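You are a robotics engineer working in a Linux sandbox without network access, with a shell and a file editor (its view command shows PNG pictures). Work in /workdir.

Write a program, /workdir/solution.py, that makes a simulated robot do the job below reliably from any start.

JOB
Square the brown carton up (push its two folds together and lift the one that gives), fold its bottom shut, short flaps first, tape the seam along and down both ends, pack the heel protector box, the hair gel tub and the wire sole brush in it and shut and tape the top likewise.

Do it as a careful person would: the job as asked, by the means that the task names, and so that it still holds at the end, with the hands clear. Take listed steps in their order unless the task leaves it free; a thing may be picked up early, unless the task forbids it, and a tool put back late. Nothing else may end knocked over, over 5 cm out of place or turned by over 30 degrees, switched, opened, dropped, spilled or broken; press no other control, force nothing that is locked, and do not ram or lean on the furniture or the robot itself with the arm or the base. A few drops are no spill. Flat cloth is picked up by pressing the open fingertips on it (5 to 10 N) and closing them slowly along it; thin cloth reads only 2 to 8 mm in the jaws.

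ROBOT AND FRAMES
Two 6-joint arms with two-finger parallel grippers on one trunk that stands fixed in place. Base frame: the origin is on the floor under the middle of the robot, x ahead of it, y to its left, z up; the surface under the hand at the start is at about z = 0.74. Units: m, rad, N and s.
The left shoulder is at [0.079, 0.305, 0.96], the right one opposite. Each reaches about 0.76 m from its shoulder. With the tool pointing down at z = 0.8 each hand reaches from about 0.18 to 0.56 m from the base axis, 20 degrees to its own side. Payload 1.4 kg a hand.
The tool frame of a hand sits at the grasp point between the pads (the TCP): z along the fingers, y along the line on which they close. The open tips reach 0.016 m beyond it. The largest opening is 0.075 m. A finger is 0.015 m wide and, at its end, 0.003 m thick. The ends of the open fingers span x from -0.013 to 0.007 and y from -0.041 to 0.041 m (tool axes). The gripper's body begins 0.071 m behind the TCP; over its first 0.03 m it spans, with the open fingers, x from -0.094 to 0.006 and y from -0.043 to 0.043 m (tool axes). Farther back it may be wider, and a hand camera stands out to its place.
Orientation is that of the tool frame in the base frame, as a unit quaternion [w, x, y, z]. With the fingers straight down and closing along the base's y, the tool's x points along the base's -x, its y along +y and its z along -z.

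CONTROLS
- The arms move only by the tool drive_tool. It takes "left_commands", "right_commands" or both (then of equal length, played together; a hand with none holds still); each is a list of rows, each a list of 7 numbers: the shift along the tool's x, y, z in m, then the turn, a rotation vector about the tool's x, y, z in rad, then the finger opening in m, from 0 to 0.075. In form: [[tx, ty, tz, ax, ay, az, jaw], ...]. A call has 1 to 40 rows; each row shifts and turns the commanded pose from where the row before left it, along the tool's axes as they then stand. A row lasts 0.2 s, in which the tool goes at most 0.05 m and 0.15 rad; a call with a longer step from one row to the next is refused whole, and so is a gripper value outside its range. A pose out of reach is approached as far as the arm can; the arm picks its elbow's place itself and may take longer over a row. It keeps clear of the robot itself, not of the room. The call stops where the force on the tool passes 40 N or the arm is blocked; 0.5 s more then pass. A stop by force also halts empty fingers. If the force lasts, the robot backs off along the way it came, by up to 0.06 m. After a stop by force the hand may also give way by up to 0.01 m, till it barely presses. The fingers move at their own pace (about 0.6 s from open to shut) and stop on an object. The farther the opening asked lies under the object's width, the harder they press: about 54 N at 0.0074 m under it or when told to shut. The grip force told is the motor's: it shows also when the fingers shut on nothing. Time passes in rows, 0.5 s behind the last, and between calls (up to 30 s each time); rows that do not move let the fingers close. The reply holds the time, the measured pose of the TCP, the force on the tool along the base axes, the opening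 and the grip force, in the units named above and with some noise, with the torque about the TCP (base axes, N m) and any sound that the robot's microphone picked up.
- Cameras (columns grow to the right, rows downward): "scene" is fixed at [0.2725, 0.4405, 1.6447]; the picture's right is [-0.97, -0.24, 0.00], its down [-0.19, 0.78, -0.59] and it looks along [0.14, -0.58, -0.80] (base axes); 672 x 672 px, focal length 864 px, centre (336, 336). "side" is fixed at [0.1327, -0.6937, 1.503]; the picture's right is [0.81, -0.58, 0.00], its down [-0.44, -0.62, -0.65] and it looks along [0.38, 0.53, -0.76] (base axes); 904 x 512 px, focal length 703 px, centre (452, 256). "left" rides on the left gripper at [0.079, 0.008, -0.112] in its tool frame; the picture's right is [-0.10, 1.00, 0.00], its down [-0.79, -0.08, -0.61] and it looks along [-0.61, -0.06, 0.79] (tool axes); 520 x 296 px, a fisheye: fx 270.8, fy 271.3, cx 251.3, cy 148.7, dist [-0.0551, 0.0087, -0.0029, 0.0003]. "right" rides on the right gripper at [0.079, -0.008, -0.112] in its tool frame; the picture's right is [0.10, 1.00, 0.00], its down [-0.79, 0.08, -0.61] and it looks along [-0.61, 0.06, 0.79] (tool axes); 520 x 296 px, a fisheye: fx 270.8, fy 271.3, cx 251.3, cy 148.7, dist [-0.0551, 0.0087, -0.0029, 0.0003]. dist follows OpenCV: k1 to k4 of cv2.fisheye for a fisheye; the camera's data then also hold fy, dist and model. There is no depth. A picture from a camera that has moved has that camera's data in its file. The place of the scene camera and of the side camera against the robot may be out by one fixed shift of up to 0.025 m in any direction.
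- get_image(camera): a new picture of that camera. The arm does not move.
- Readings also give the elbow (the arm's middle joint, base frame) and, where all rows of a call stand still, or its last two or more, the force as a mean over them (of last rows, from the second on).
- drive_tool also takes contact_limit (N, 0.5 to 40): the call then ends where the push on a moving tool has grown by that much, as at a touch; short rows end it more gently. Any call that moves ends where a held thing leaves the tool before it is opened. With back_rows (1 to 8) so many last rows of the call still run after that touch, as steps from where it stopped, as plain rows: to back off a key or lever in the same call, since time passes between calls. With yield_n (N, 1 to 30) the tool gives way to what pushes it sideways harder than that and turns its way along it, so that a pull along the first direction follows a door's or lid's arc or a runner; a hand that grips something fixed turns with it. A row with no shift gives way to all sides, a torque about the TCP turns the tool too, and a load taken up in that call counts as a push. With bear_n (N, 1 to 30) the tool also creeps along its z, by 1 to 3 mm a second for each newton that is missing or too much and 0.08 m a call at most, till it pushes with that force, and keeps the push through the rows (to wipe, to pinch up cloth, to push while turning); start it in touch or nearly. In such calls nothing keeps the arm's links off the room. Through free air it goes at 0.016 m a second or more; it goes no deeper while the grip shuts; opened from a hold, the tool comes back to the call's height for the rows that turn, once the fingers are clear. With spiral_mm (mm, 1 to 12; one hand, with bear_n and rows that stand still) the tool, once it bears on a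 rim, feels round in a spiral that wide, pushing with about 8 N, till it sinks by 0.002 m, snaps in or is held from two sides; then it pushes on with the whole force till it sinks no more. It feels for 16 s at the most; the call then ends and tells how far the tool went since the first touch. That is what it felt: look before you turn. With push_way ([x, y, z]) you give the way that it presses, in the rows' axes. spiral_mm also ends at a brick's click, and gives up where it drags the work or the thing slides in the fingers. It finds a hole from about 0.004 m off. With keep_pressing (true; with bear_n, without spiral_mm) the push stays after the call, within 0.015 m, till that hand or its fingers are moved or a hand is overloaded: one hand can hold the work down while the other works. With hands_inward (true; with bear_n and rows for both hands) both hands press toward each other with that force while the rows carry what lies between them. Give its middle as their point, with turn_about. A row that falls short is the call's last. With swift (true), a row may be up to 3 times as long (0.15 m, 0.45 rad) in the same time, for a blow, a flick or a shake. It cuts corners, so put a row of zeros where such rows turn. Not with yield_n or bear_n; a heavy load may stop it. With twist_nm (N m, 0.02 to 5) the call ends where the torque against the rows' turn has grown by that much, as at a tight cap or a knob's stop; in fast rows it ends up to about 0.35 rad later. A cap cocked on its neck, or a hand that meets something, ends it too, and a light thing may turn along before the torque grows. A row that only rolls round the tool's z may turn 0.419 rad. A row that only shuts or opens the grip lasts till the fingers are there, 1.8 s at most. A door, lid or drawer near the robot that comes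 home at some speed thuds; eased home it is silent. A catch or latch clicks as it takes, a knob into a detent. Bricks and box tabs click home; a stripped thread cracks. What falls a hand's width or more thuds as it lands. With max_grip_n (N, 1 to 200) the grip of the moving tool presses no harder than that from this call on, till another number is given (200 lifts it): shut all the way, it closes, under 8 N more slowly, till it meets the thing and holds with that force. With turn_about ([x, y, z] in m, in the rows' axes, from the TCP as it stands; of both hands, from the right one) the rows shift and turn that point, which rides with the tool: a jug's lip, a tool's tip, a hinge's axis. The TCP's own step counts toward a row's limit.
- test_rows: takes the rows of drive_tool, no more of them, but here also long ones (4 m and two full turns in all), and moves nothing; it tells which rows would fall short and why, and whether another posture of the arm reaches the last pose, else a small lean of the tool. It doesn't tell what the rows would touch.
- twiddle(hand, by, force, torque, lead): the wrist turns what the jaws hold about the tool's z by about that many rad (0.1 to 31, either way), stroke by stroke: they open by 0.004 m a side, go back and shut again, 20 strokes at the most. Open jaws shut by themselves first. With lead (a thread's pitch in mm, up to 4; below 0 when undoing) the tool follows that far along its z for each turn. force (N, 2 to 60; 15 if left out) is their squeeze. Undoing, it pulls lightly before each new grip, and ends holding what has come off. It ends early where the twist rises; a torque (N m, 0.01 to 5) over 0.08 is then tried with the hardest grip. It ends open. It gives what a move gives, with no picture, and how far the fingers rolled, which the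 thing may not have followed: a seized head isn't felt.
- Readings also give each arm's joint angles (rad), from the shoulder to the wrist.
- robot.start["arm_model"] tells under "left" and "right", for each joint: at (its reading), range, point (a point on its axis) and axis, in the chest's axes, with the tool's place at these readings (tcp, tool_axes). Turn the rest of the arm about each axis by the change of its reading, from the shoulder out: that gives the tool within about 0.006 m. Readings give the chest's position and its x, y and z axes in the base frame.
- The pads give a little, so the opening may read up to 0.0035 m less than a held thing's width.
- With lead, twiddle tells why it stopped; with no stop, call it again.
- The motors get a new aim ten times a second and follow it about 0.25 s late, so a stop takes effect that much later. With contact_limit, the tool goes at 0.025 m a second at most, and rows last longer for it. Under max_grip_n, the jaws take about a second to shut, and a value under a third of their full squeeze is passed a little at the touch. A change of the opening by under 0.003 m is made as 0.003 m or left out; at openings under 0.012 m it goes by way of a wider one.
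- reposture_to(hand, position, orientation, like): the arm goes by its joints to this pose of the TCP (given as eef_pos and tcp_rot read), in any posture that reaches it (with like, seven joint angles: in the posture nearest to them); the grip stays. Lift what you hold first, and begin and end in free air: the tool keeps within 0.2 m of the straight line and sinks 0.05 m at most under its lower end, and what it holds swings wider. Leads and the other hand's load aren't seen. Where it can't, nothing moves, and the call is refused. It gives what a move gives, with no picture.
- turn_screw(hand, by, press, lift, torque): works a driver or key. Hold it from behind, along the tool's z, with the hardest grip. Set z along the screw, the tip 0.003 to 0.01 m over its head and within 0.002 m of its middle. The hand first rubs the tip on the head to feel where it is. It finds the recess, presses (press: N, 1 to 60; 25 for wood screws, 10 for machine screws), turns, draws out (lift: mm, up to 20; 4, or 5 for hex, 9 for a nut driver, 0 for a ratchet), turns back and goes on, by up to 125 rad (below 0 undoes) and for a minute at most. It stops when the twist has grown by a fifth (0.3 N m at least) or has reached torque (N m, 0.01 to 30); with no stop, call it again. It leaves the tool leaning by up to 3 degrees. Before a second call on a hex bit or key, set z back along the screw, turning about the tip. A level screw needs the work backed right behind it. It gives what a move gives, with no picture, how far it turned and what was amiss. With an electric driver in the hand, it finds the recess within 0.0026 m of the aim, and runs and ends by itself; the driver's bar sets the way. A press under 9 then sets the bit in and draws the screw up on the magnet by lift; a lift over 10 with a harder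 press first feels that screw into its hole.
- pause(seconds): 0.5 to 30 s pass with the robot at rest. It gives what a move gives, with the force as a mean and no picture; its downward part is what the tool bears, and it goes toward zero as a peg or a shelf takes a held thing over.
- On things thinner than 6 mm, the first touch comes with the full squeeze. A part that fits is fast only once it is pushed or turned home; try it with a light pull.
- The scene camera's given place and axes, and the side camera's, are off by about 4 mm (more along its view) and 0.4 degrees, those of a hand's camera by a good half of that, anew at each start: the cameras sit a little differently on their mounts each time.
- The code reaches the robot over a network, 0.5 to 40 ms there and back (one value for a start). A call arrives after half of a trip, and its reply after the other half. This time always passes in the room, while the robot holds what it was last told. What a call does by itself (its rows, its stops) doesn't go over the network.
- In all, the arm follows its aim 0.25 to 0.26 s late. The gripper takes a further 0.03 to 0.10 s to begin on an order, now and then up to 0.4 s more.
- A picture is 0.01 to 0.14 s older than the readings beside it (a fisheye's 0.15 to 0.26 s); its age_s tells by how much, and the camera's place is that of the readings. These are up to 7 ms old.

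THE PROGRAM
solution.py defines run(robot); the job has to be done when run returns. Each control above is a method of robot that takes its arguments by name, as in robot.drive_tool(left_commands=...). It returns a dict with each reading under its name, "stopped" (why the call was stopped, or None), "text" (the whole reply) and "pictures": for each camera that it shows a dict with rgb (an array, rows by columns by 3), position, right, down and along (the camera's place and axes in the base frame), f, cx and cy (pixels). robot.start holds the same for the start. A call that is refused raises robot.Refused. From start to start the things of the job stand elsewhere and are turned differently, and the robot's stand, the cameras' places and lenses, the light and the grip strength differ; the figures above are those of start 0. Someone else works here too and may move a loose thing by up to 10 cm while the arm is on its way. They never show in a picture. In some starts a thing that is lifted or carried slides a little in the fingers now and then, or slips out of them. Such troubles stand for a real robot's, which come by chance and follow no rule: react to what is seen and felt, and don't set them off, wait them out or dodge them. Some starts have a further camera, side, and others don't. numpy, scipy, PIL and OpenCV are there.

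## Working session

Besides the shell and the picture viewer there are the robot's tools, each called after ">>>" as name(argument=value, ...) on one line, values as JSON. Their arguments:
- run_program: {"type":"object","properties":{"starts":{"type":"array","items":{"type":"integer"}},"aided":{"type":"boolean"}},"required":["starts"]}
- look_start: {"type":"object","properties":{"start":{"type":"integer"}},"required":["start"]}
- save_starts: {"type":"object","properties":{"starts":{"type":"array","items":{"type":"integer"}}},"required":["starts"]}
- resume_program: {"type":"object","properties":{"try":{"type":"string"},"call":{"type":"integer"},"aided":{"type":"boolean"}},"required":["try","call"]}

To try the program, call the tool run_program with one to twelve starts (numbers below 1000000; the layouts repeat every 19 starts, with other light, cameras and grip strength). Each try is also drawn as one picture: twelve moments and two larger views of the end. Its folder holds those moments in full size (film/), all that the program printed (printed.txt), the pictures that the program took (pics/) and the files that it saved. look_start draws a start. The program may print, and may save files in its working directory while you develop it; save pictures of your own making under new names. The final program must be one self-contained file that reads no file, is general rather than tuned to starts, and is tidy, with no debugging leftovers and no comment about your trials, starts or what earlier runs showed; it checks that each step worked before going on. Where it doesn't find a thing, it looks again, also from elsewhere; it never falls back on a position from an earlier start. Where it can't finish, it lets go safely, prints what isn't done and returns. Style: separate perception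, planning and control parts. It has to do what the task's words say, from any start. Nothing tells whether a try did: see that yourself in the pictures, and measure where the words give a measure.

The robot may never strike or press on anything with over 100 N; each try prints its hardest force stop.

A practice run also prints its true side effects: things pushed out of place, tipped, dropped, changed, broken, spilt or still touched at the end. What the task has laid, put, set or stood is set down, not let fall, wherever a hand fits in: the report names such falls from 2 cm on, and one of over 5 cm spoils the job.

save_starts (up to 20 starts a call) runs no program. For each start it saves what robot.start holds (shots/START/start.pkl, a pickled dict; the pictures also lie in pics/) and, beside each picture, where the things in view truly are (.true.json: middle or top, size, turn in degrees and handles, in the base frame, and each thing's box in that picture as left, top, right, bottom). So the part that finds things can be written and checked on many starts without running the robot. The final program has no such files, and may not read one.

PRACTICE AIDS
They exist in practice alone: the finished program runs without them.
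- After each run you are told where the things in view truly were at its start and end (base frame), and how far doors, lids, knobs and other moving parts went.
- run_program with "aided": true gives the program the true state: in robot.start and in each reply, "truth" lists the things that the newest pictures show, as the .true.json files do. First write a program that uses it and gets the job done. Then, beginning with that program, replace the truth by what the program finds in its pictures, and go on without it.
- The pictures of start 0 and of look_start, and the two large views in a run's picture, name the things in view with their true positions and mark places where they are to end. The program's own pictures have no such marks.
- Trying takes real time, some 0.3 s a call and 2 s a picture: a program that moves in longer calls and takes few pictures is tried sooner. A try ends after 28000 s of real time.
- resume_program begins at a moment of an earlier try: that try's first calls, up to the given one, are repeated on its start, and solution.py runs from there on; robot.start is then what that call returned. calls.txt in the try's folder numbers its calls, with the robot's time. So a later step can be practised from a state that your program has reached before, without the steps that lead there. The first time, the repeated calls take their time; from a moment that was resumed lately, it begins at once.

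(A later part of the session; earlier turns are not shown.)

```bash
cd /workdir; mkdir -p tools tmp; cat > tools/overview.py <<'E'
import pickle, json, numpy as np, cv2, os
ims=[]
for i in range(19):
    s=pickle.load(open(f'shots/{i}/start.pkl','rb'))
    th={}
    for c in s['pictures']:
        for t in json.load(open(f'shots/{i}/pics/000_{c}.true.json'))['things']: th[t['name']]=t
    print('---',i,list(s['pictures']), s['left_eef_pos'], s['right_eef_pos'], 'scene',s['pictures']['scene']['position'], s['pictures']['scene']['f'])
    for n in ['brown carton','brown carton inside','heel protector box','hair gel tub','wire sole brush','red tape gun','goods board','carton leaflet']:
        t=th.get(n)
        if t: print('   ',n,t.get('centre',t.get('top')),t['size'],t['yaw'],t.get('handles',''))
    print('    others',[n for n in th if not n.startswith('brown carton') and n not in ['heel protector box','hair gel tub','wire sole brush','red tape gun','goods board','carton leaflet']])
    im=s['pictures']['scene']['rgb'].copy()
    cv2.putText(im,str(i),(10,40),0,1.2,(255,255,0),3)
    ims.append(im)
ims.append(ims[0]*0)
for k in range(0,20,6):
    g=ims[k:k+6]
    while len(g)<6: g.append(ims[0]*0)
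    cv2.imwrite(f'tmp/ov{k//6}.png',np.vstack([np.hstack(g[:3]),np.hstack(g[3:])])[:,:,::-1])
E
python3 tools/overview.py
```

```text
--- 0 ['scene', 'right', 'left', 'side'] [0.3079, 0.3736, 0.9506] [0.3694, -0.3476, 0.9527] scene [0.2725 0.4405 1.6447] 863.6
    brown carton [0.43, -0.27, 0.742] [0.2, 0.096, 0.004] -58.0 
    brown carton inside [0.394, -0.292, 0.808] [0.188, 0.118] -58.0 
    heel protector box [0.326, 0.103, 0.764] [0.075, 0.05, 0.032] -165.0 
    hair gel tub [0.406, 0.044, 0.766] [0.054, 0.054, 0.037] -168.0 
    wire sole brush [0.383, -0.042, 0.761] [0.14, 0.03, 0.026] -171.0 
    red tape gun [0.46, -0.673, 0.769] [0.307, 0.125, 0.058] 5.0 [[0.369, -0.698, 0.769]]
    goods board [0.366, 0.038, 0.744] [0.17, 0.22, 0.008] -168.0 
    carton leaflet [0.785, -0.317, 0.873] [0.42, 0.193, 0.265] -107.0 
    others []
--- 1 ['scene', 'right', 'left', 'side'] [0.2854, 0.1732, 1.0255] [0.2623, -0.0739, 0.9797] scene [ 0.705  -0.5834  1.4021] 774.2
    brown carton inside [0.351, -0.052, 0.808] [0.188, 0.118] -110.0 
    heel protector box [0.443, 0.249, 0.764] [0.075, 0.05, 0.032] 47.0 
    hair gel tub [0.344, 0.259, 0.766] [0.054, 0.054, 0.037] 44.0 
    wire sole brush [0.318, 0.343, 0.761] [0.14, 0.03, 0.026] 41.0 
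    goods board [0.375, 0.284, 0.744] [0.17, 0.22, 0.008] 44.0 
    others []
--- 2 ['scene', 'right', 'left', 'side'] [0.3357, 0.2046, 0.9523] [0.3252, -0.0796, 0.9524] scene [ 0.3938 -0.8877  1.7251] 892.2
    brown carton [0.501, -0.06, 0.742] [0.2, 0.096, 0.004] -72.0 
    brown carton inside [0.461, -0.073, 0.808] [0.188, 0.118] -72.0 
    heel protector box [0.501, 0.189, 0.764] [0.075, 0.05, 0.032] -93.0 
    hair gel tub [0.582, 0.246, 0.766] [0.054, 0.054, 0.037] -96.0 
    wire sole brush [0.656, 0.198, 0.761] [0.14, 0.03, 0.026] -99.0 
    goods board [0.575, 0.207, 0.744] [0.17, 0.22, 0.008] -96.0 
    others []
--- 3 ['scene', 'right', 'left', 'side'] [0.3149, 0.1138, 0.9522] [0.357, -0.1696, 0.9517] scene [0.7432 0.3594 1.4902] 779.1
    brown carton [0.327, -0.109, 0.742] [0.2, 0.096, 0.004] -89.0 
    brown carton inside [0.285, -0.11, 0.808] [0.188, 0.118] -89.0 
    heel protector box [0.4, 0.227, 0.764] [0.075, 0.05, 0.032] 126.0 
    hair gel tub [0.372, 0.131, 0.766] [0.054, 0.054, 0.037] 123.0 
    wire sole brush [0.284, 0.122, 0.761] [0.14, 0.03, 0.026] 120.0 
    red tape gun [0.346, -0.496, 0.769] [0.307, 0.125, 0.058] -6.0 [[0.251, -0.504, 0.769]]
    goods board [0.353, 0.167, 0.744] [0.17, 0.22, 0.008] 123.0 
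    others []
--- 4 ['scene', 'right', 'left', 'side'] [0.273, -0.0081, 0.9549] [0.3311, -0.3399, 0.9862] scene [0.3621 0.5676 1.3386] 690.2
    brown carton [0.368, -0.26, 0.742] [0.2, 0.096, 0.004] 12.0 
    brown carton inside [0.377, -0.301, 0.808] [0.188, 0.118] 12.0 
    heel protector box [0.325, 0.152, 0.764] [0.075, 0.05, 0.032] -167.0 
    hair gel tub [0.402, 0.089, 0.766] [0.054, 0.054, 0.037] -170.0 
    wire sole brush [0.377, 0.004, 0.761] [0.14, 0.03, 0.026] -173.0 
    goods board [0.362, 0.085, 0.744] [0.17, 0.22, 0.008] -170.0 
    others []
--- 5 ['scene', 'right', 'left', 'side'] [0.2917, 0.4166, 0.9523] [0.3158, -0.2362, 0.9531] scene [-0.1183  0.3618  1.5787] 605.6
    brown carton [0.323, -0.197, 0.742] [0.2, 0.096, 0.004] -102.0 
    brown carton inside [0.282, -0.189, 0.808] [0.188, 0.118] -102.0 
    heel protector box [0.298, 0.101, 0.764] [0.075, 0.05, 0.032] -85.0 
    hair gel tub [0.371, 0.169, 0.766] [0.054, 0.054, 0.037] -88.0 
    wire sole brush [0.451, 0.132, 0.761] [0.14, 0.03, 0.026] -91.0 
    red tape gun [0.417, -0.515, 0.769] [0.307, 0.125, 0.058] -14.0 [[0.322, -0.509, 0.769]]
    goods board [0.369, 0.129, 0.744] [0.17, 0.22, 0.008] -88.0 
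    carton leaflet [0.727, -0.144, 0.873] [0.42, 0.193, 0.265] -78.0 
    others []
--- 6 ['scene', 'right', 'left', 'side'] [0.2961, 0.4086, 0.9532] [0.3044, -0.2513, 0.9533] scene [-0.0083 -0.7127  1.3848] 794.3
    brown carton [0.396, -0.23, 0.742] [0.2, 0.096, 0.004] -60.0 
    brown carton inside [0.36, -0.251, 0.808] [0.188, 0.118] -60.0 
    heel protector box [0.484, 0.194, 0.764] [0.075, 0.05, 0.032] 114.0 
    hair gel tub [0.438, 0.106, 0.766] [0.054, 0.054, 0.037] 111.0 
    wire sole brush [0.35, 0.114, 0.761] [0.14, 0.03, 0.026] 108.0 
    red tape gun [0.438, -0.598, 0.769] [0.307, 0.125, 0.058] -20.0 [[0.345, -0.582, 0.769]]
    goods board [0.426, 0.144, 0.744] [0.17, 0.22, 0.008] 111.0 
    others []
--- 7 ['scene', 'right', 'left', 'side'] [0.2997, 0.3962, 0.9501] [0.2957, -0.2611, 0.9844] scene [-0.0351 -0.9828  1.6736] 923.2
    brown carton [0.346, -0.212, 0.742] [0.2, 0.096, 0.004] -65.0 
    brown carton inside [0.307, -0.23, 0.808] [0.188, 0.118] -65.0 
    heel protector box [0.439, 0.009, 0.764] [0.075, 0.05, 0.032] 12.0 
    hair gel tub [0.363, 0.072, 0.766] [0.054, 0.054, 0.037] 9.0 
    wire sole brush [0.389, 0.157, 0.761] [0.14, 0.03, 0.026] 6.0 
    others []
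--- 8 ['scene', 'right', 'left', 'side'] [0.3183, 0.5337, 0.9541] [0.3138, -0.1078, 0.9522] scene [0.0171 0.3877 1.6656] 900.3
    brown carton [0.475, -0.103, 0.742] [0.2, 0.096, 0.004] -110.0 
    brown carton inside [0.436, -0.089, 0.808] [0.188, 0.118] -110.0 
    heel protector box [0.516, 0.125, 0.764] [0.075, 0.05, 0.032] 3.0 
    hair gel tub [0.452, 0.201, 0.766] [0.054, 0.054, 0.037] 0.0 
    wire sole brush [0.492, 0.28, 0.761] [0.14, 0.03, 0.026] -3.0 
    goods board [0.492, 0.198, 0.744] [0.17, 0.22, 0.008] 0.0 
    others []
--- 9 ['scene', 'right', 'left', 'side'] [0.3524, 0.4875, 0.9512] [0.2993, -0.1487, 0.987] scene [0.1578 0.4995 1.6484] 923.2
    brown carton [0.45, -0.177, 0.742] [0.2, 0.096, 0.004] -119.0 
    brown carton inside [0.413, -0.157, 0.808] [0.188, 0.118] -119.0 
    heel protector box [0.491, 0.165, 0.764] [0.075, 0.05, 0.032] 99.0 
    hair gel tub [0.423, 0.093, 0.766] [0.054, 0.054, 0.037] 96.0 
    wire sole brush [0.34, 0.125, 0.761] [0.14, 0.03, 0.026] 93.0 
    goods board [0.422, 0.133, 0.744] [0.17, 0.22, 0.008] 96.0 
    others []
--- 10 ['scene', 'right', 'left', 'side'] [0.2997, 0.4019, 0.9748] [0.3282, -0.2239, 0.9533] scene [-0.2943 -0.6905  2.2392] 923.2
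    brown carton [0.514, -0.263, 0.742] [0.2, 0.096, 0.004] -95.0 
    brown carton inside [0.472, -0.259, 0.808] [0.188, 0.118] -95.0 
    heel protector box [0.371, 0.094, 0.764] [0.075, 0.05, 0.032] -123.0 
    hair gel tub [0.47, 0.103, 0.766] [0.054, 0.054, 0.037] -126.0 
    wire sole brush [0.51, 0.024, 0.761] [0.14, 0.03, 0.026] -129.0 
    goods board [0.444, 0.072, 0.744] [0.17, 0.22, 0.008] -126.0 
    others []
--- 11 ['scene', 'right', 'left', 'side'] [0.367, 0.4653, 0.9507] [0.335, -0.2082, 0.9864] scene [0.2186 0.5904 1.5659] 670.9
    brown carton [0.448, -0.204, 0.742] [0.2, 0.096, 0.004] -82.0 
    brown carton inside [0.407, -0.21, 0.808] [0.188, 0.118] -82.0 
    heel protector box [0.532, 0.171, 0.764] [0.075, 0.05, 0.032] 146.0 
    hair gel tub [0.538, 0.072, 0.766] [0.054, 0.054, 0.037] 143.0 
    wire sole brush [0.459, 0.034, 0.761] [0.14, 0.03, 0.026] 140.0 
    others []
--- 12 ['scene', 'right', 'left', 'side'] [0.299, 0.4021, 0.952] [0.3091, -0.2453, 0.9746] scene [0.4287 0.6592 1.5013] 785.8
    brown carton [0.475, -0.248, 0.742] [0.2, 0.096, 0.004] -103.0 
    brown carton inside [0.434, -0.239, 0.808] [0.188, 0.118] -103.0 
    heel protector box [0.478, 0.128, 0.764] [0.075, 0.05, 0.032] 171.0 
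    hair gel tub [0.526, 0.041, 0.766] [0.054, 0.054, 0.037] 168.0 
    wire sole brush [0.47, -0.028, 0.761] [0.14, 0.03, 0.026] 165.0 
    others []
--- 13 ['scene', 'right', 'left', 'side'] [0.2802, 0.4363, 0.9997] [0.2913, -0.1625, 0.9908] scene [0.1718 0.5224 1.5794] 689.6
    brown carton [0.476, -0.146, 0.742] [0.2, 0.096, 0.004] -74.0 
    brown carton inside [0.436, -0.158, 0.808] [0.188, 0.118] -74.0 
    heel protector box [0.394, 0.05, 0.764] [0.075, 0.05, 0.032] -67.0 
    hair gel tub [0.442, 0.137, 0.766] [0.054, 0.054, 0.037] -70.0 
    wire sole brush [0.53, 0.126, 0.761] [0.14, 0.03, 0.026] -73.0 
    goods board [0.453, 0.098, 0.744] [0.17, 0.22, 0.008] -70.0 
    others []
--- 14 ['scene', 'right', 'left', 'side'] [0.3055, 0.1363, 0.9912] [0.3184, -0.0936, 0.9548] scene [ 0.0769 -0.5873  1.4023] 861.9
    brown carton [0.374, -0.094, 0.742] [0.2, 0.096, 0.004] -74.0 
    brown carton inside [0.334, -0.106, 0.808] [0.188, 0.118] -74.0 
    heel protector box [0.385, 0.138, 0.764] [0.075, 0.05, 0.032] 23.0 
    hair gel tub [0.299, 0.186, 0.766] [0.054, 0.054, 0.037] 20.0 
    wire sole brush [0.31, 0.274, 0.761] [0.14, 0.03, 0.026] 17.0 
    goods board [0.337, 0.197, 0.744] [0.17, 0.22, 0.008] 20.0 
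    others []
--- 15 ['scene', 'right', 'left', 'side'] [0.3516, 0.1792, 0.9528] [0.3126, -0.1159, 0.9521] scene [ 0.183  -0.7036  1.3366] 612.1
    brown carton [0.442, -0.12, 0.742] [0.2, 0.096, 0.004] -86.0 
    brown carton inside [0.4, -0.123, 0.808] [0.188, 0.118] -86.0 
    heel protector box [0.568, 0.175, 0.764] [0.075, 0.05, 0.032] 72.0 
    hair gel tub [0.475, 0.141, 0.766] [0.054, 0.054, 0.037] 69.0 
    wire sole brush [0.416, 0.207, 0.761] [0.14, 0.03, 0.026] 66.0 
    goods board [0.492, 0.177, 0.744] [0.17, 0.22, 0.008] 69.0 
    others []
--- 16 ['scene', 'right', 'left', 'side'] [0.327, 0.0752, 0.9527] [0.3408, -0.1992, 0.9529] scene [ 0.4605 -0.5611  1.5872] 611.0
    brown carton [0.494, -0.196, 0.742] [0.2, 0.096, 0.004] -78.0 
    brown carton inside [0.452, -0.204, 0.808] [0.188, 0.118] -78.0 
    heel protector box [0.425, 0.193, 0.764] [0.075, 0.05, 0.032] -80.0 
    hair gel tub [0.492, 0.267, 0.766] [0.054, 0.054, 0.037] -83.0 
    wire sole brush [0.575, 0.237, 0.761] [0.14, 0.03, 0.026] -86.0 
    red tape gun [0.549, -0.496, 0.769] [0.307, 0.125, 0.058] 7.0 [[0.458, -0.525, 0.769]]
    goods board [0.494, 0.227, 0.744] [0.17, 0.22, 0.008] -83.0 
    others []
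--- 17 ['scene', 'right', 'left', 'side'] [0.2537, 0.0968, 1.0166] [0.3599, -0.1627, 0.9517] scene [0.2201 0.6361 1.3597] 770.8
    brown carton [0.415, -0.138, 0.742] [0.2, 0.096, 0.004] -111.0 
    brown carton inside [0.376, -0.123, 0.808] [0.188, 0.118] -111.0 
    heel protector box [0.236, 0.214, 0.764] [0.075, 0.05, 0.032] -86.0 
    hair gel tub [0.309, 0.281, 0.766] [0.054, 0.054, 0.037] -89.0 
    wire sole brush [0.389, 0.243, 0.761] [0.14, 0.03, 0.026] -92.0 
    red tape gun [0.379, -0.529, 0.769] [0.307, 0.125, 0.058] -7.0 [[0.284, -0.536, 0.769]]
    goods board [0.308, 0.241, 0.744] [0.17, 0.22, 0.008] -89.0 
    carton leaflet [0.748, -0.166, 0.873] [0.42, 0.193, 0.265] -100.0 
    others []
--- 18 ['scene', 'right', 'left', 'side'] [0.3064, 0.3773, 0.951] [0.337, -0.394, 0.9527] scene [-0.3346 -0.8559  2.1804] 923.2
    brown carton [0.323, -0.25, 0.742] [0.2, 0.096, 0.004] -86.0 
    brown carton inside [0.281, -0.253, 0.808] [0.188, 0.118] -86.0 
    heel protector box [0.449, 0.093, 0.764] [0.075, 0.05, 0.032] 87.0 
    hair gel tub [0.368, 0.036, 0.766] [0.054, 0.054, 0.037] 84.0 
    wire sole brush [0.293, 0.084, 0.761] [0.14, 0.03, 0.026] 81.0 
    red tape gun [0.425, -0.554, 0.769] [0.307, 0.125, 0.058] -22.0 [[0.332, -0.535, 0.769]]
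    goods board [0.375, 0.075, 0.744] [0.17, 0.22, 0.008] 84.0 
    others []
```

View /workdir/tmp/ov0.png

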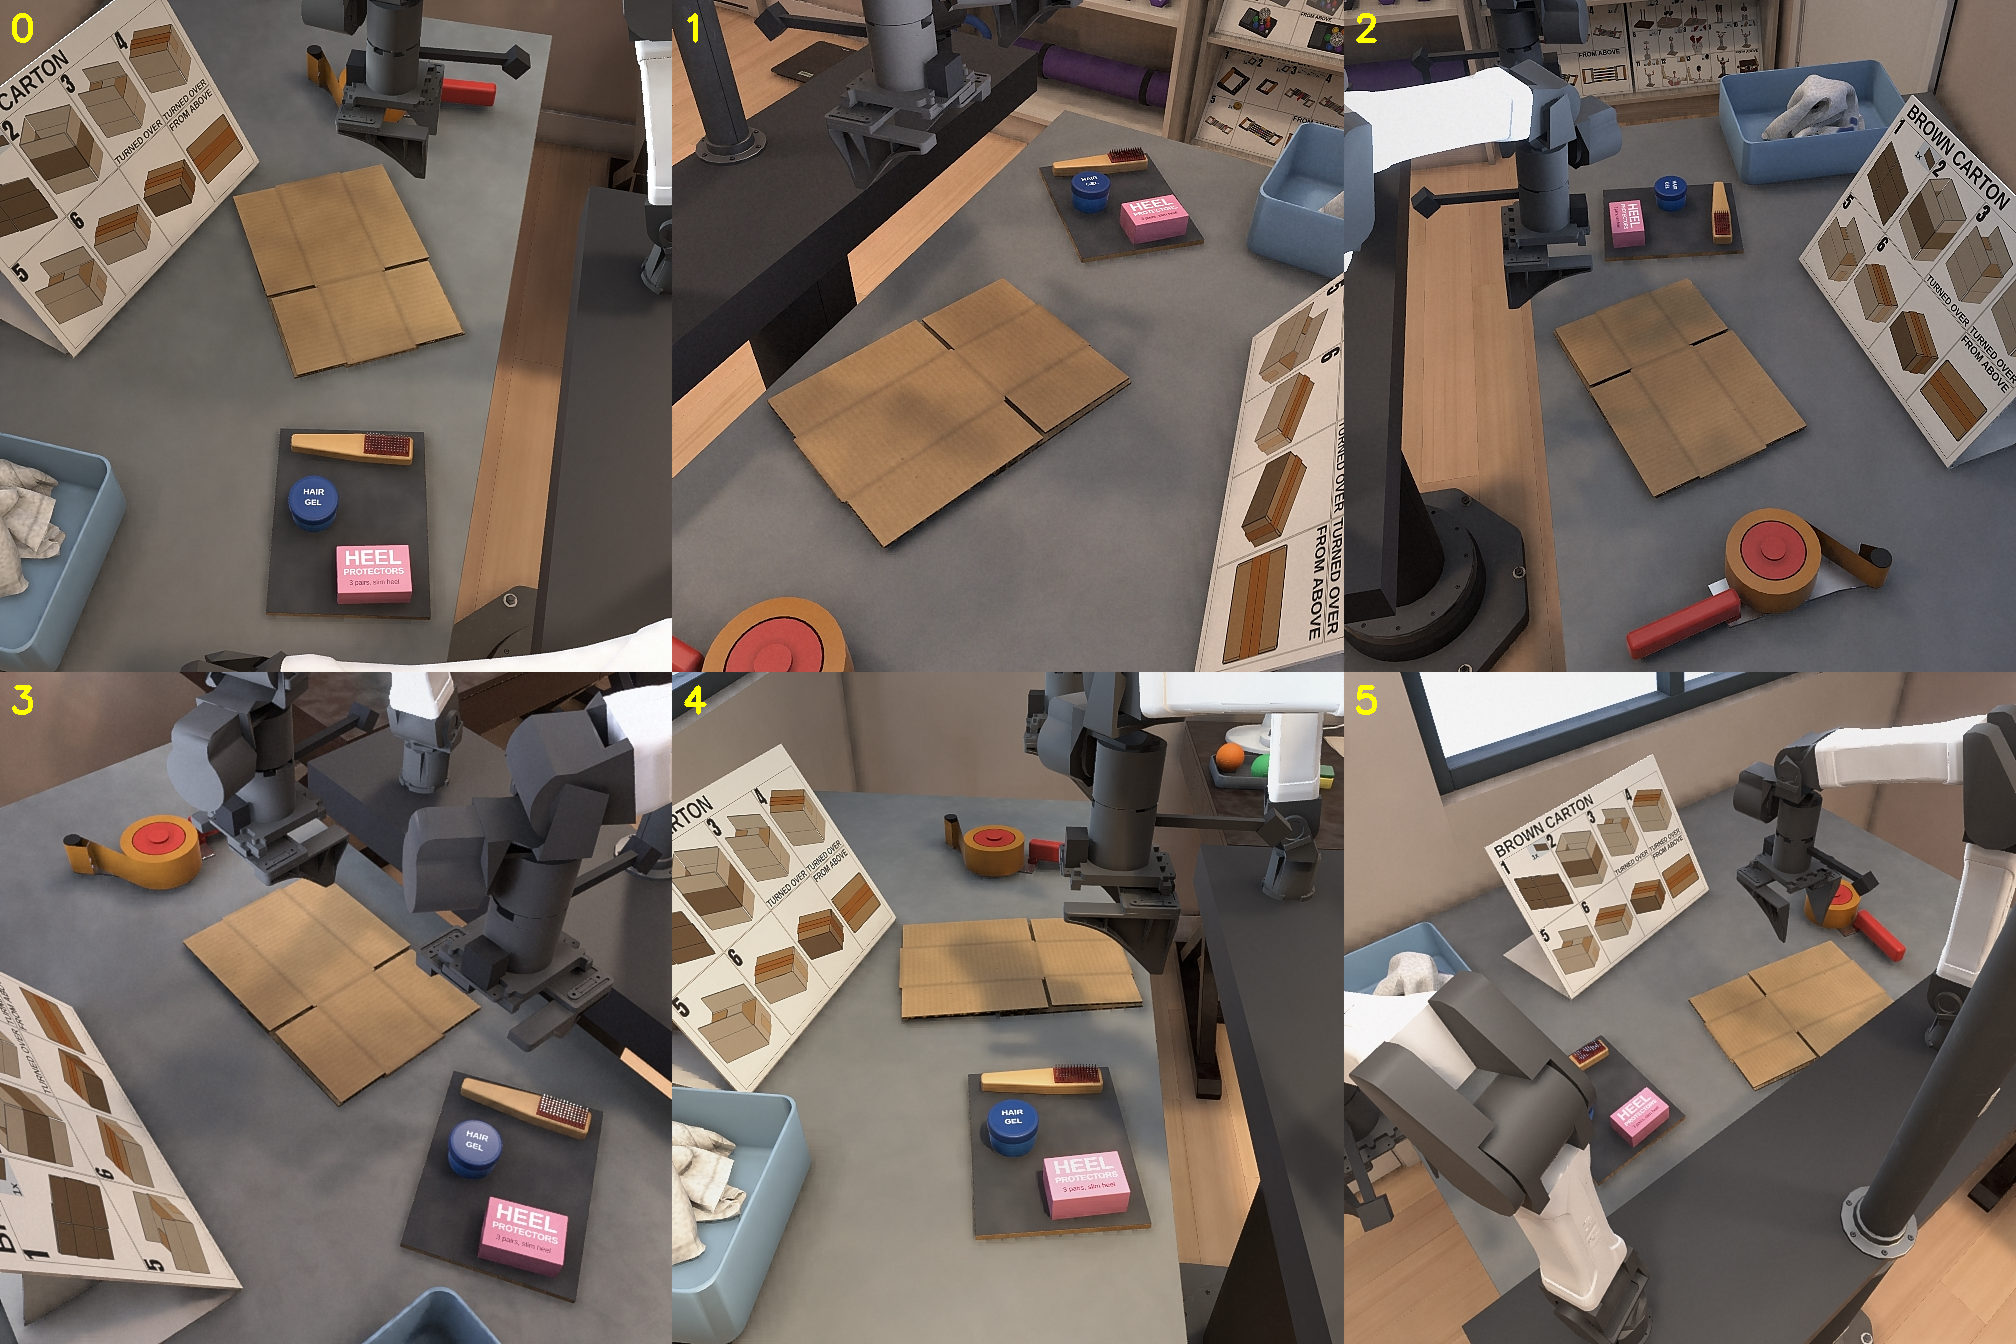

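View /workdir/tmp/ov1.png

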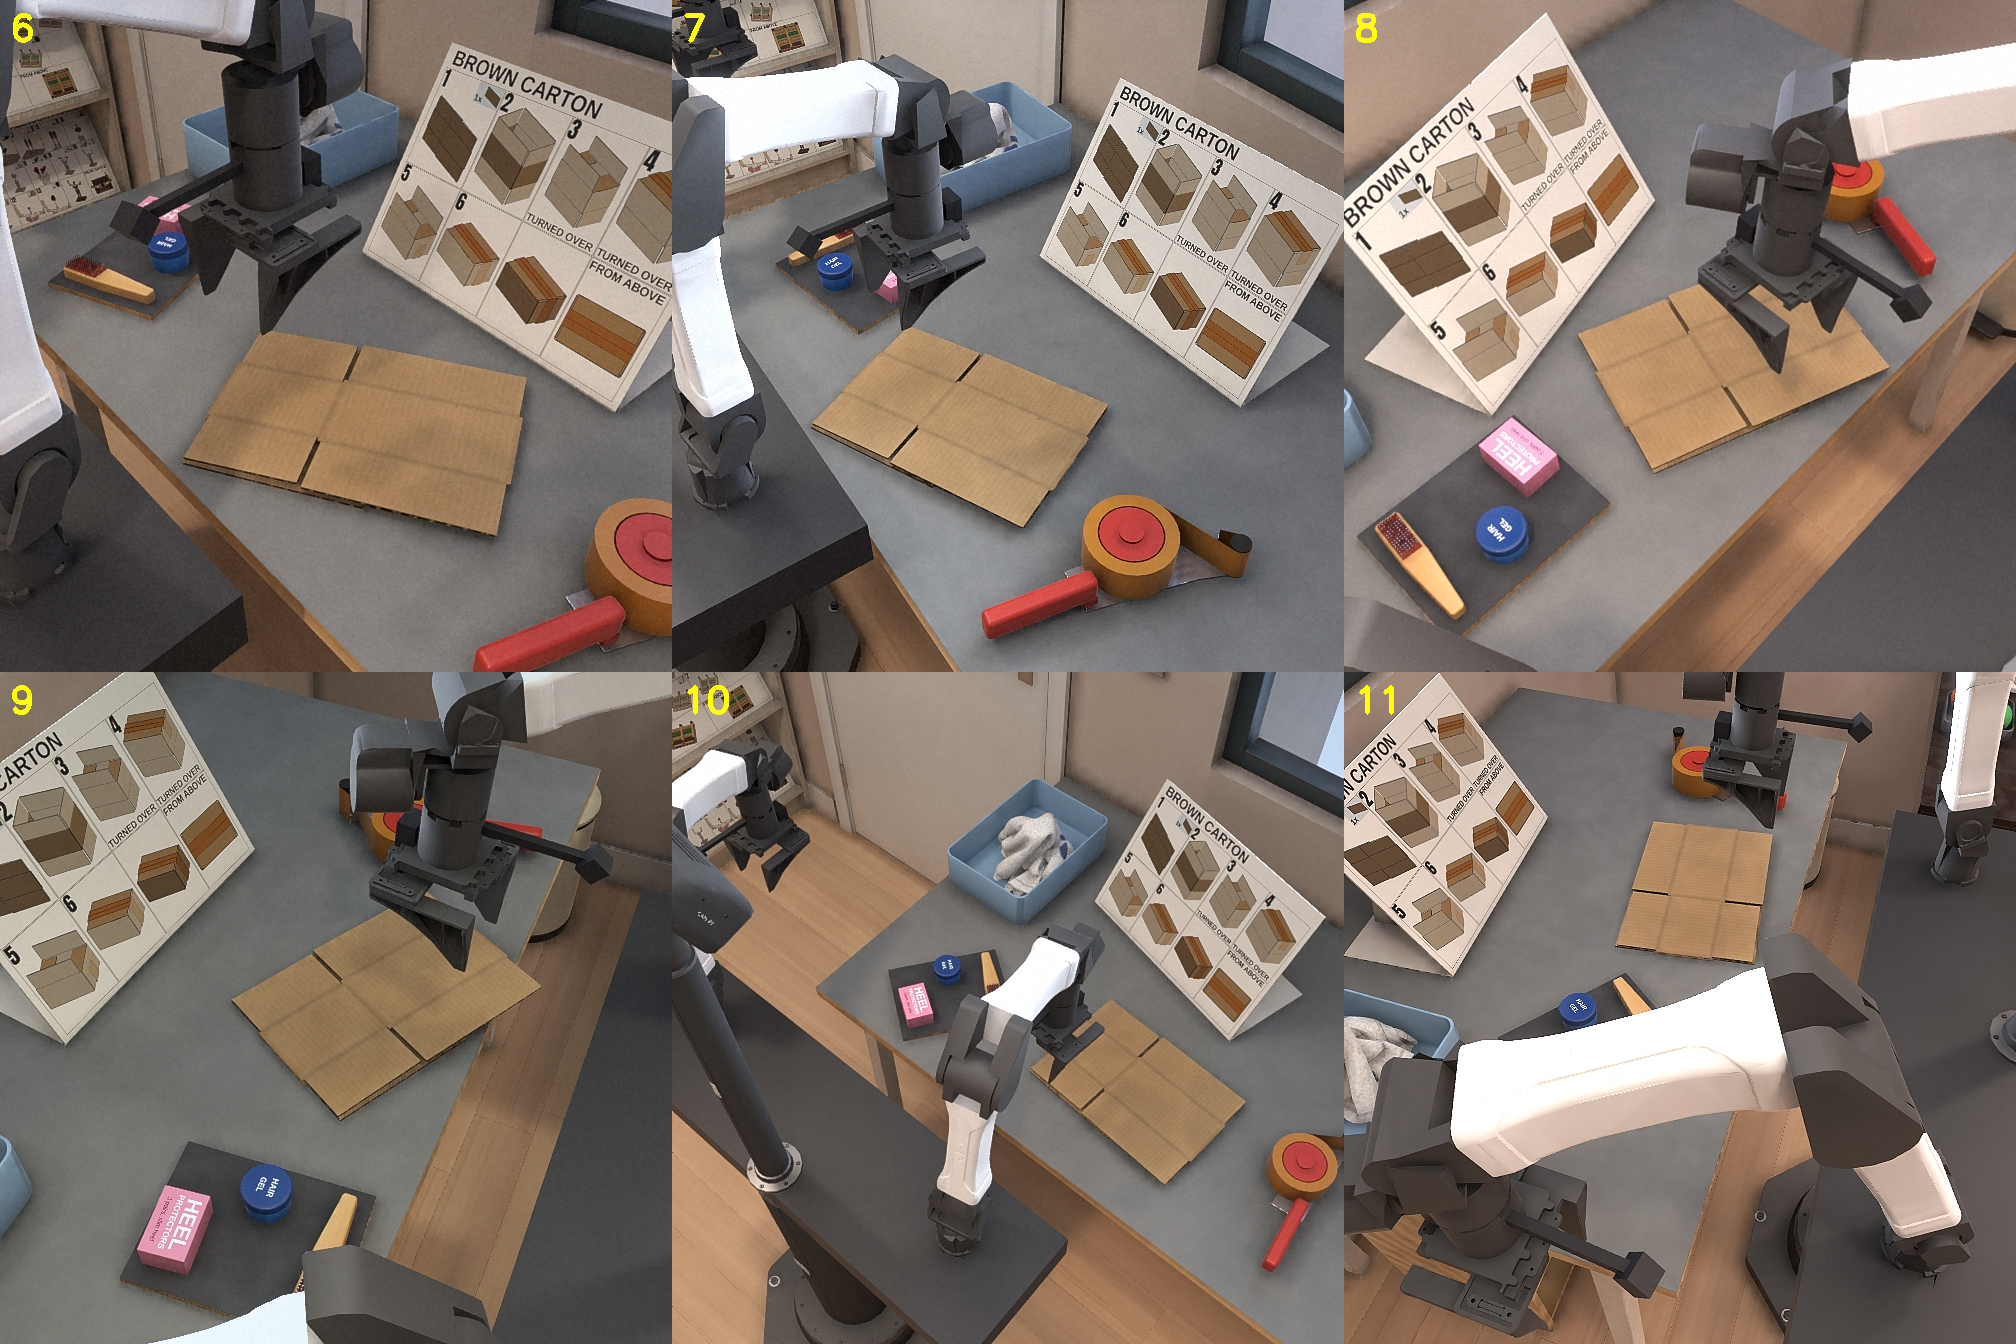

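View /workdir/tmp/ov2.png

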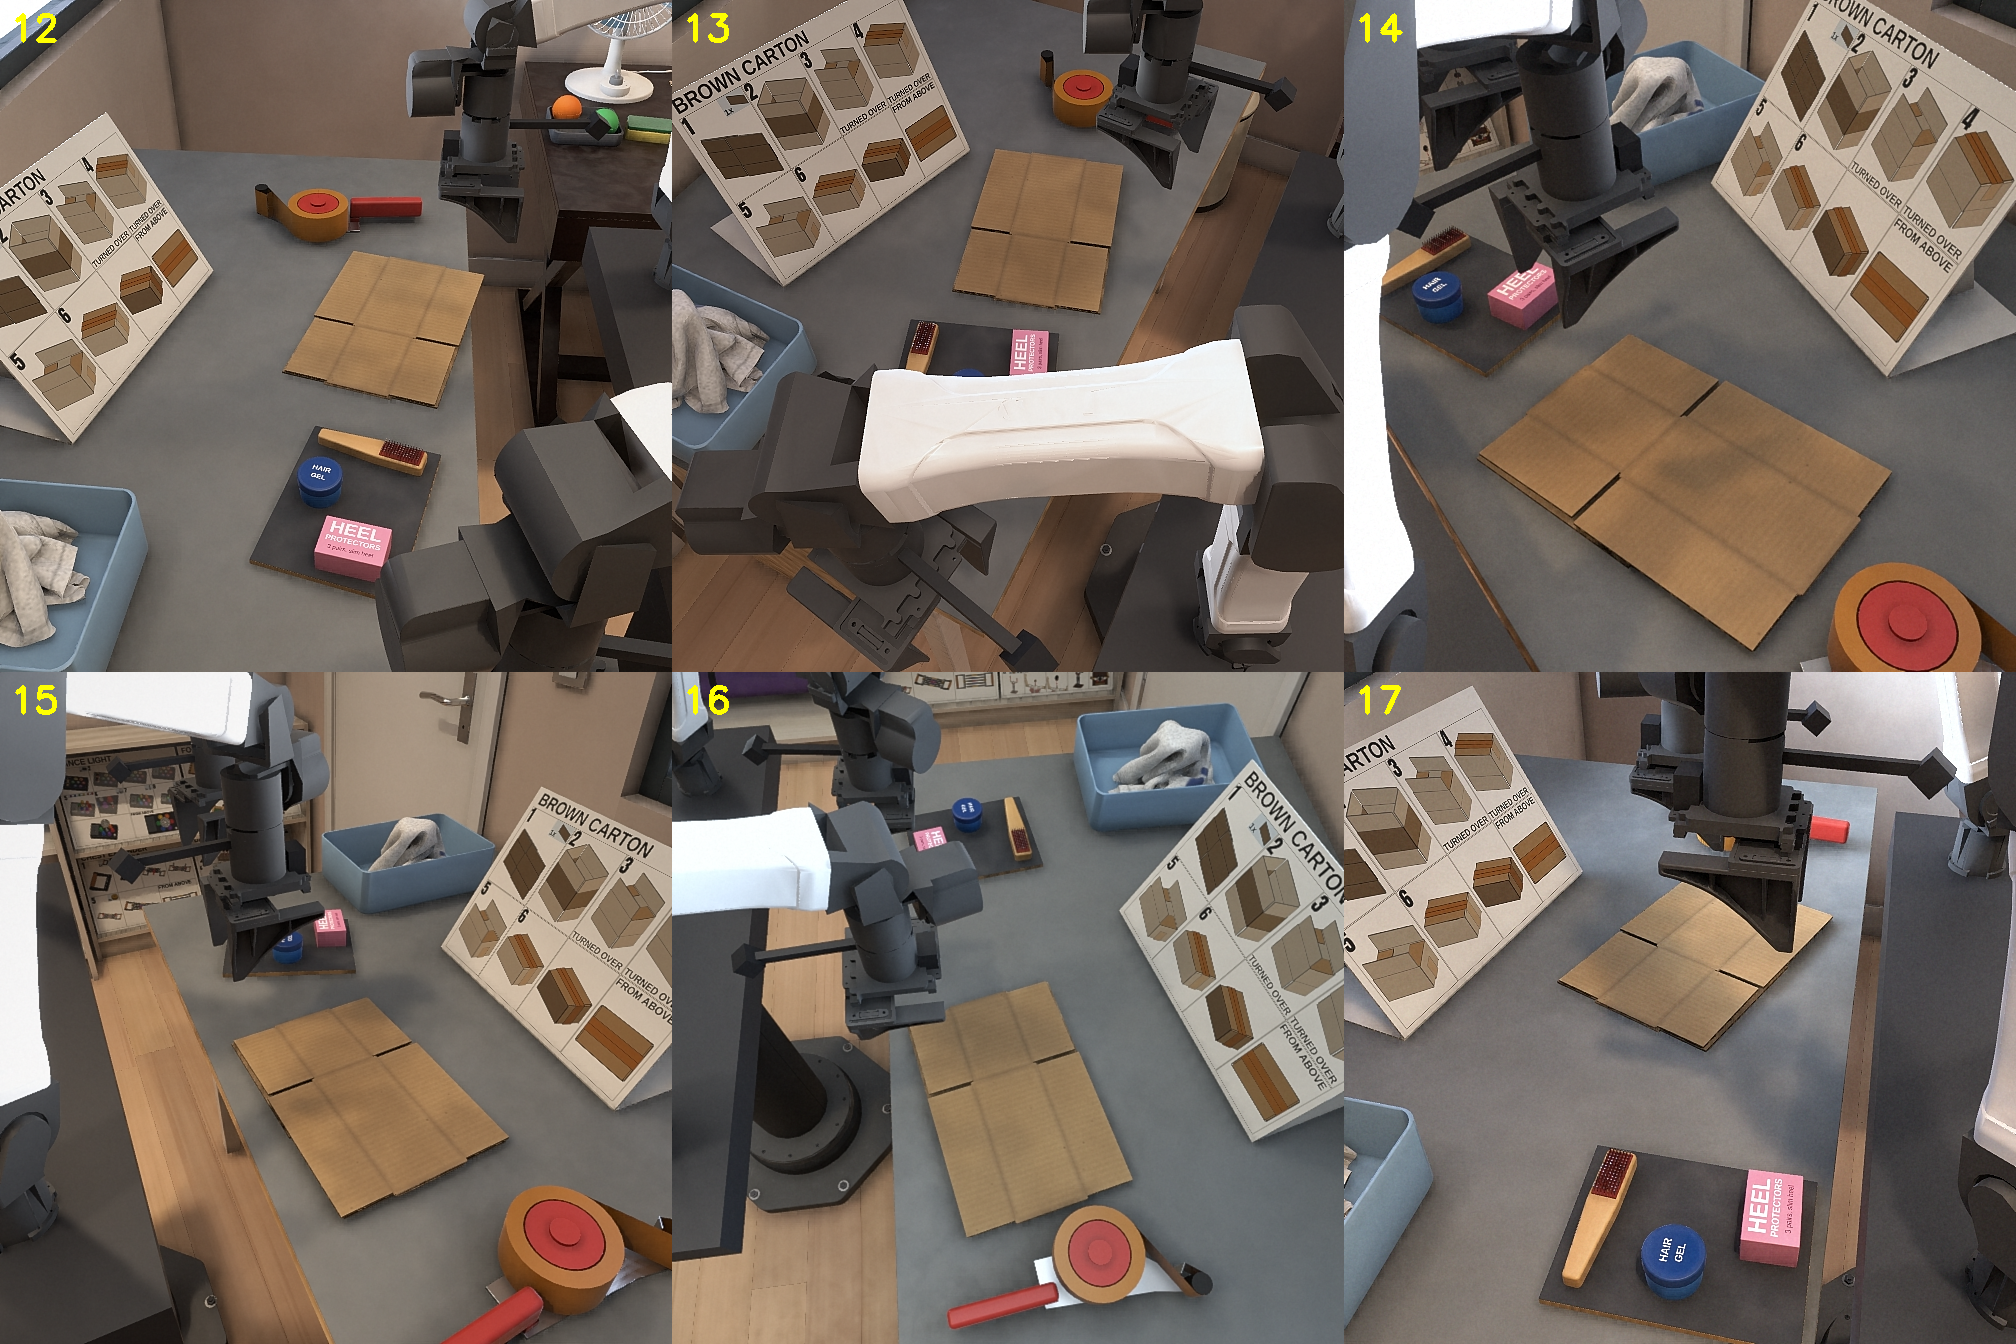

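```bash
cd /workdir; cat > tools/crop.py <<'E'
import sys, cv2
p=sys.argv[1]; x0,y0,x1,y1=map(int,sys.argv[2:6]); s=float(sys.argv[6]); o=sys.argv[7]
im=cv2.imread(p)[y0:y1,x0:x1]
cv2.imwrite(o,cv2.resize(im,None,fx=s,fy=s,interpolation=cv2.INTER_CUBIC))
E
python3 - <<'E'
import pickle, cv2, numpy as np
ims=[]
for i in range(19):
    s=pickle.load(open(f'shots/{i}/start.pkl','rb'))
    im=s['pictures']['side']['rgb'].copy()
    print(i,s['pictures']['side']['position'],s['pictures']['side']['f'],im.shape, s['pictures']['scene']['rgb'].shape, s['pictures']['right']['rgb'].shape, s['pictures']['right']['f'])
    im=cv2.resize(im,(678,384))
    cv2.putText(im,str(i),(10,40),0,1.2,(255,255,0),3)
    ims.append(im)
ims=ims[:15]
cv2.imwrite('tmp/side.png',np.vstack([np.hstack(ims[k:k+3]) for k in range(0,15,3)])[:,:,::-1])
E
```

```text
0 [ 0.1327 -0.6937  1.503 ] 703.4 (512, 904, 3) (672, 672, 3) (296, 520, 3) 270.8
1 [ 0.0915 -0.8709  1.6304] 703.4 (512, 904, 3) (672, 672, 3) (296, 520, 3) 270.8
2 [ 0.892  -0.5178  1.4866] 580.6 (512, 904, 3) (672, 672, 3) (296, 520, 3) 270.8
3 [-0.1049 -1.0392  2.0239] 703.4 (512, 904, 3) (672, 672, 3) (296, 520, 3) 270.8
4 [ 0.8462 -0.9686  1.5256] 703.4 (512, 904, 3) (672, 672, 3) (296, 520, 3) 270.8
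5 [0.585  0.7953 1.83  ] 703.4 (512, 904, 3) (672, 672, 3) (296, 520, 3) 270.8
6 [-0.3321 -1.2651  1.774 ] 703.4 (512, 904, 3) (672, 672, 3) (296, 520, 3) 270.8
7 [-0.1664  0.5169  1.9353] 703.4 (512, 904, 3) (672, 672, 3) (296, 520, 3) 270.8
8 [ 0.3314 -0.4273  1.6624] 703.4 (512, 904, 3) (672, 672, 3) (296, 520, 3) 270.8
9 [-0.1428 -0.7926  2.2434] 703.4 (512, 904, 3) (672, 672, 3) (296, 520, 3) 270.8
10 [0.3556 0.4998 1.6487] 703.4 (512, 904, 3) (672, 672, 3) (296, 520, 3) 270.8
11 [ 0.1005 -0.9345  1.6618] 703.4 (512, 904, 3) (672, 672, 3) (296, 520, 3) 270.8
12 [-0.1461 -0.8895  1.6042] 703.4 (512, 904, 3) (672, 672, 3) (296, 520, 3) 270.8
13 [-0.1306 -0.8312  1.5796] 703.4 (512, 904, 3) (672, 672, 3) (296, 520, 3) 270.8
14 [0.8166 0.3156 1.5266] 518.2 (512, 904, 3) (672, 672, 3) (296, 520, 3) 270.8
15 [-0.1092  1.2025  1.7211] 703.4 (512, 904, 3) (672, 672, 3) (296, 520, 3) 270.8
16 [ 1.0633 -0.3624  1.4644] 561.7 (512, 904, 3) (672, 672, 3) (296, 520, 3) 270.8
17 [0.0565 1.2454 1.765 ] 703.4 (512, 904, 3) (672, 672, 3) (296, 520, 3) 270.8
18 [0.0719 0.4453 1.6013] 549.7 (512, 904, 3) (672, 672, 3) (296, 520, 3) 270.8
```

View /workdir/tmp/side.png

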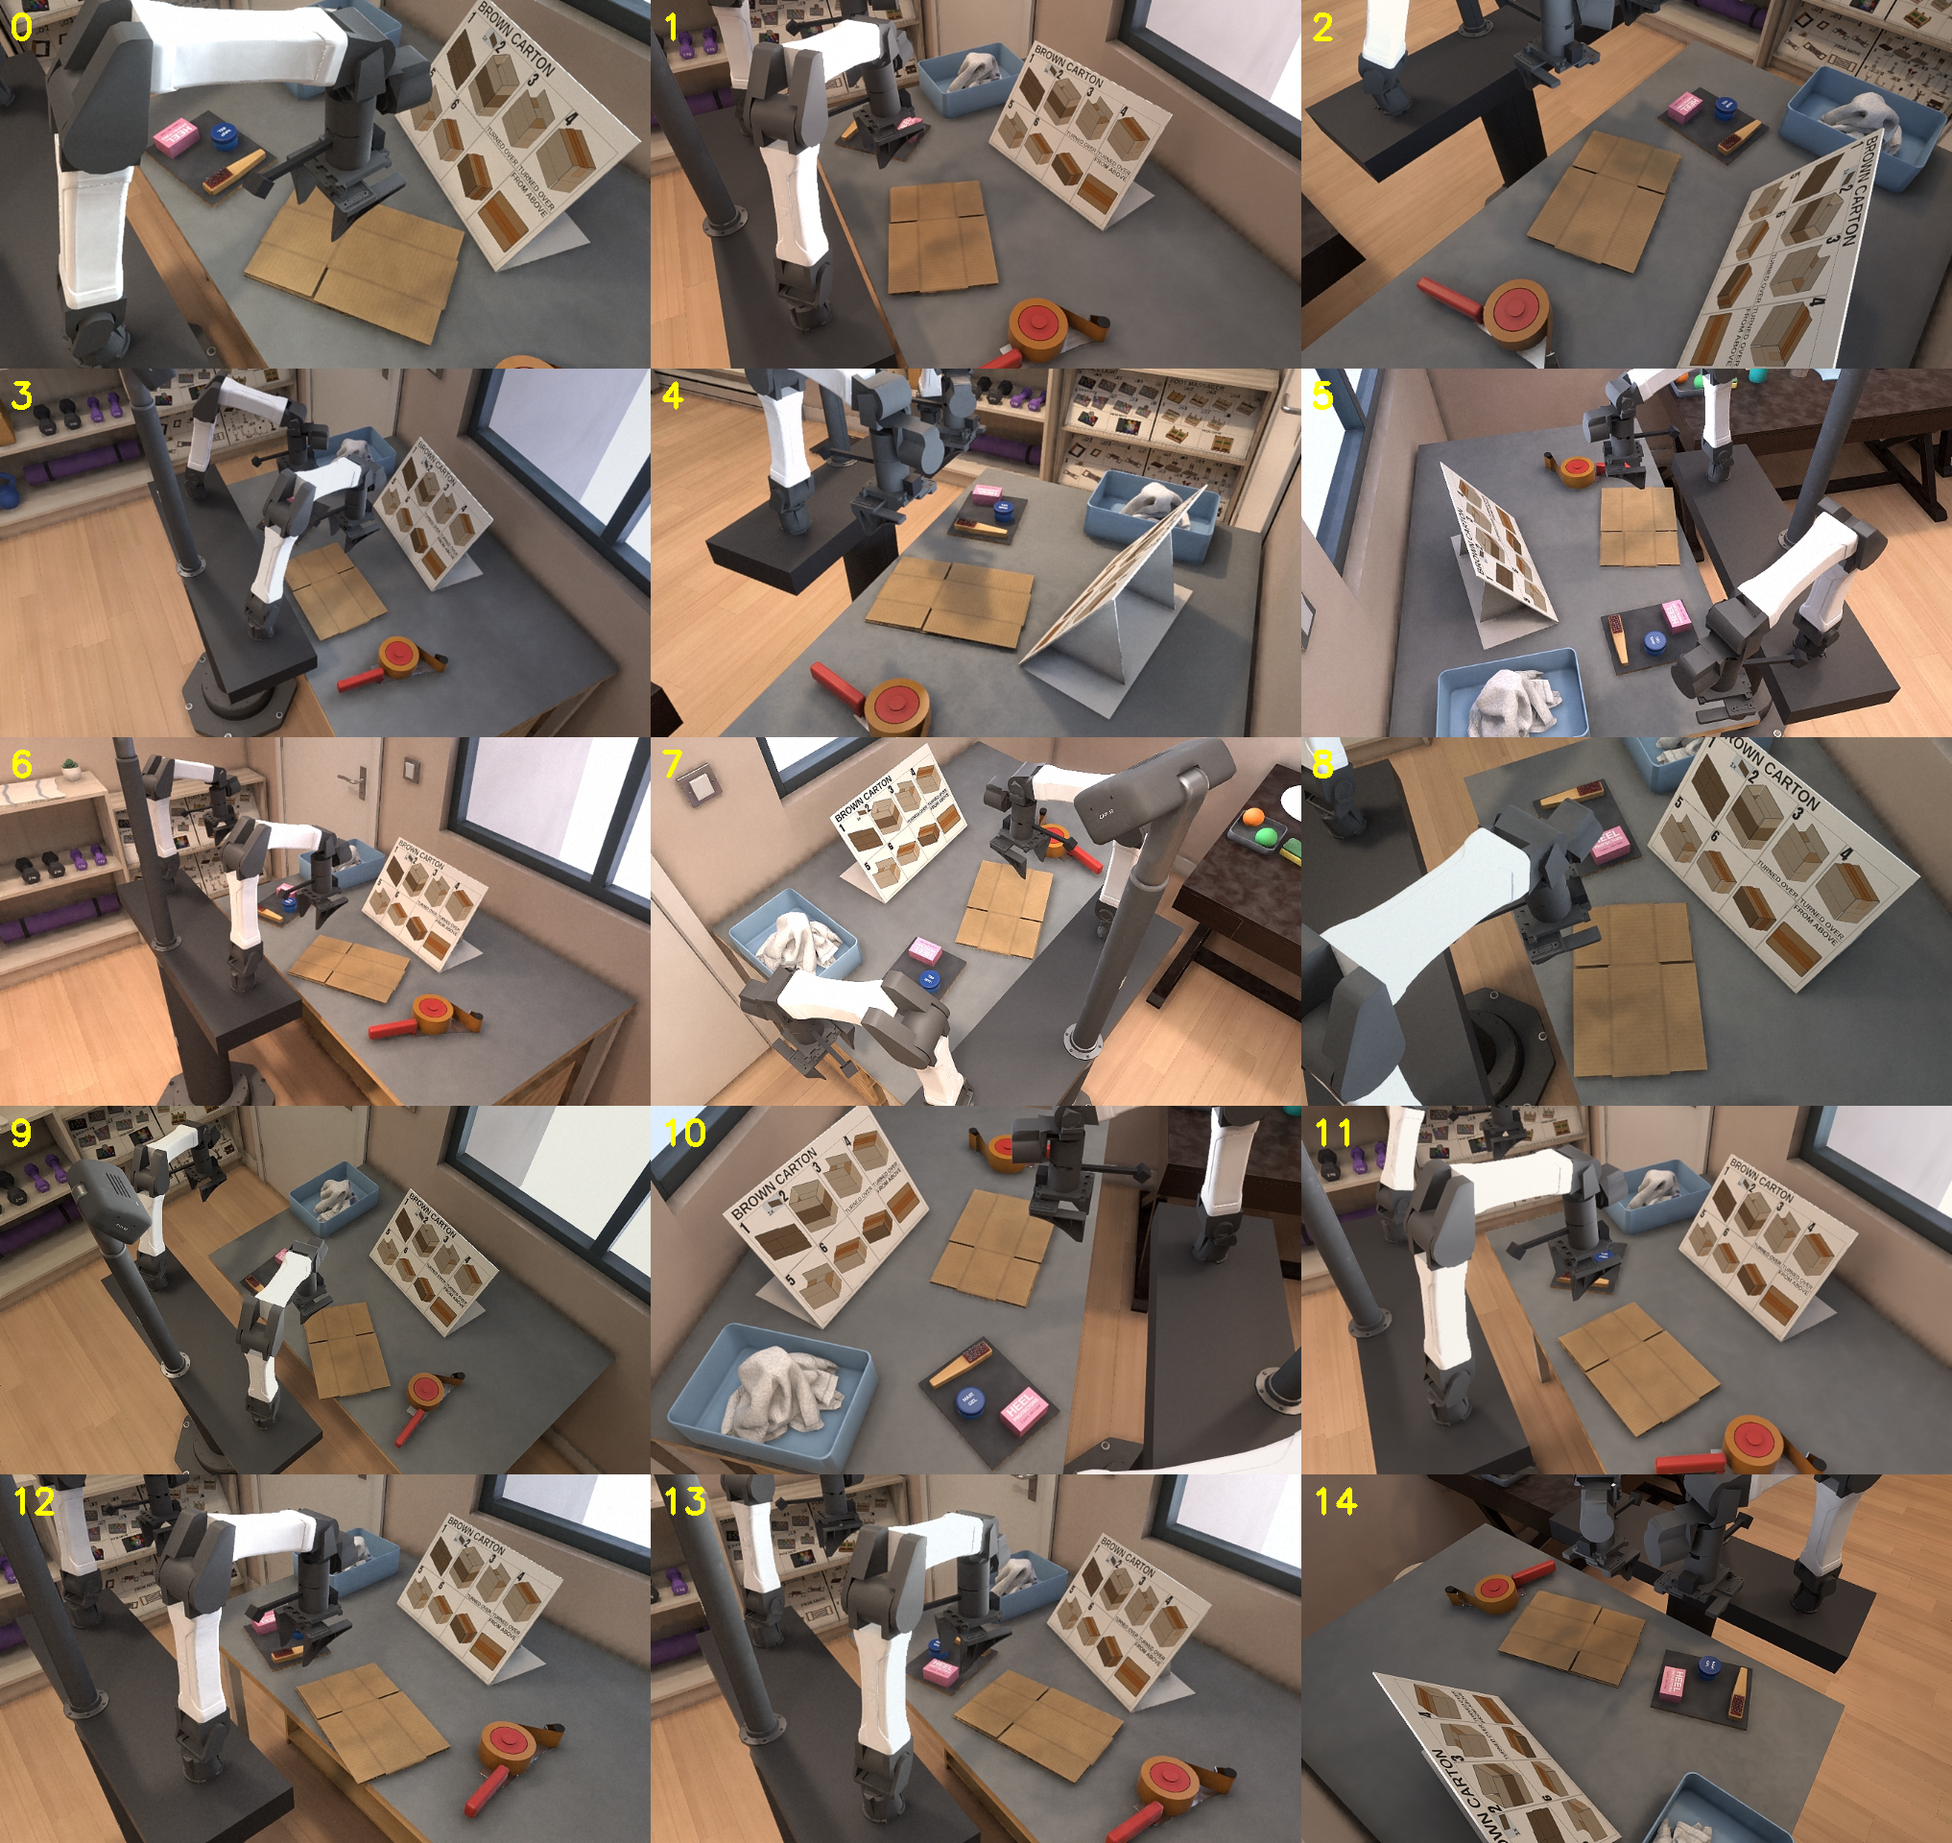

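```bash
cd /workdir; python3 - <<'E'
import pickle, cv2, numpy as np
s=pickle.load(open('shots/8/start.pkl','rb'))
im=s['pictures']['side']['rgb'][:,:,::-1]
cv2.imwrite('tmp/leaf.png',cv2.resize(im[0:370,460:870],None,fx=3.3,fy=3.3,interpolation=cv2.INTER_CUBIC))
out=[]
for i,c,(x0,y0,x1,y1) in [(2,'scene',(270,480,570,672)),(7,'scene',(295,470,595,662)),(16,'scene',(260,480,560,672)),(3,'scene',(30,90,255,234)),(12,'scene',(230,140,455,284)),(0,'right',(0,0,300,192))]:
    s=pickle.load(open(f'shots/{i}/start.pkl','rb'))
    im=s['pictures'][c]['rgb'][:,:,::-1]
    out.append(cv2.resize(im[y0:y1,x0:x1],(900,576),interpolation=cv2.INTER_CUBIC))
cv2.imwrite('tmp/gun.png',np.vstack([np.hstack(out[k:k+2]) for k in (0,2,4)]))
E
```

```text
(no output)
```

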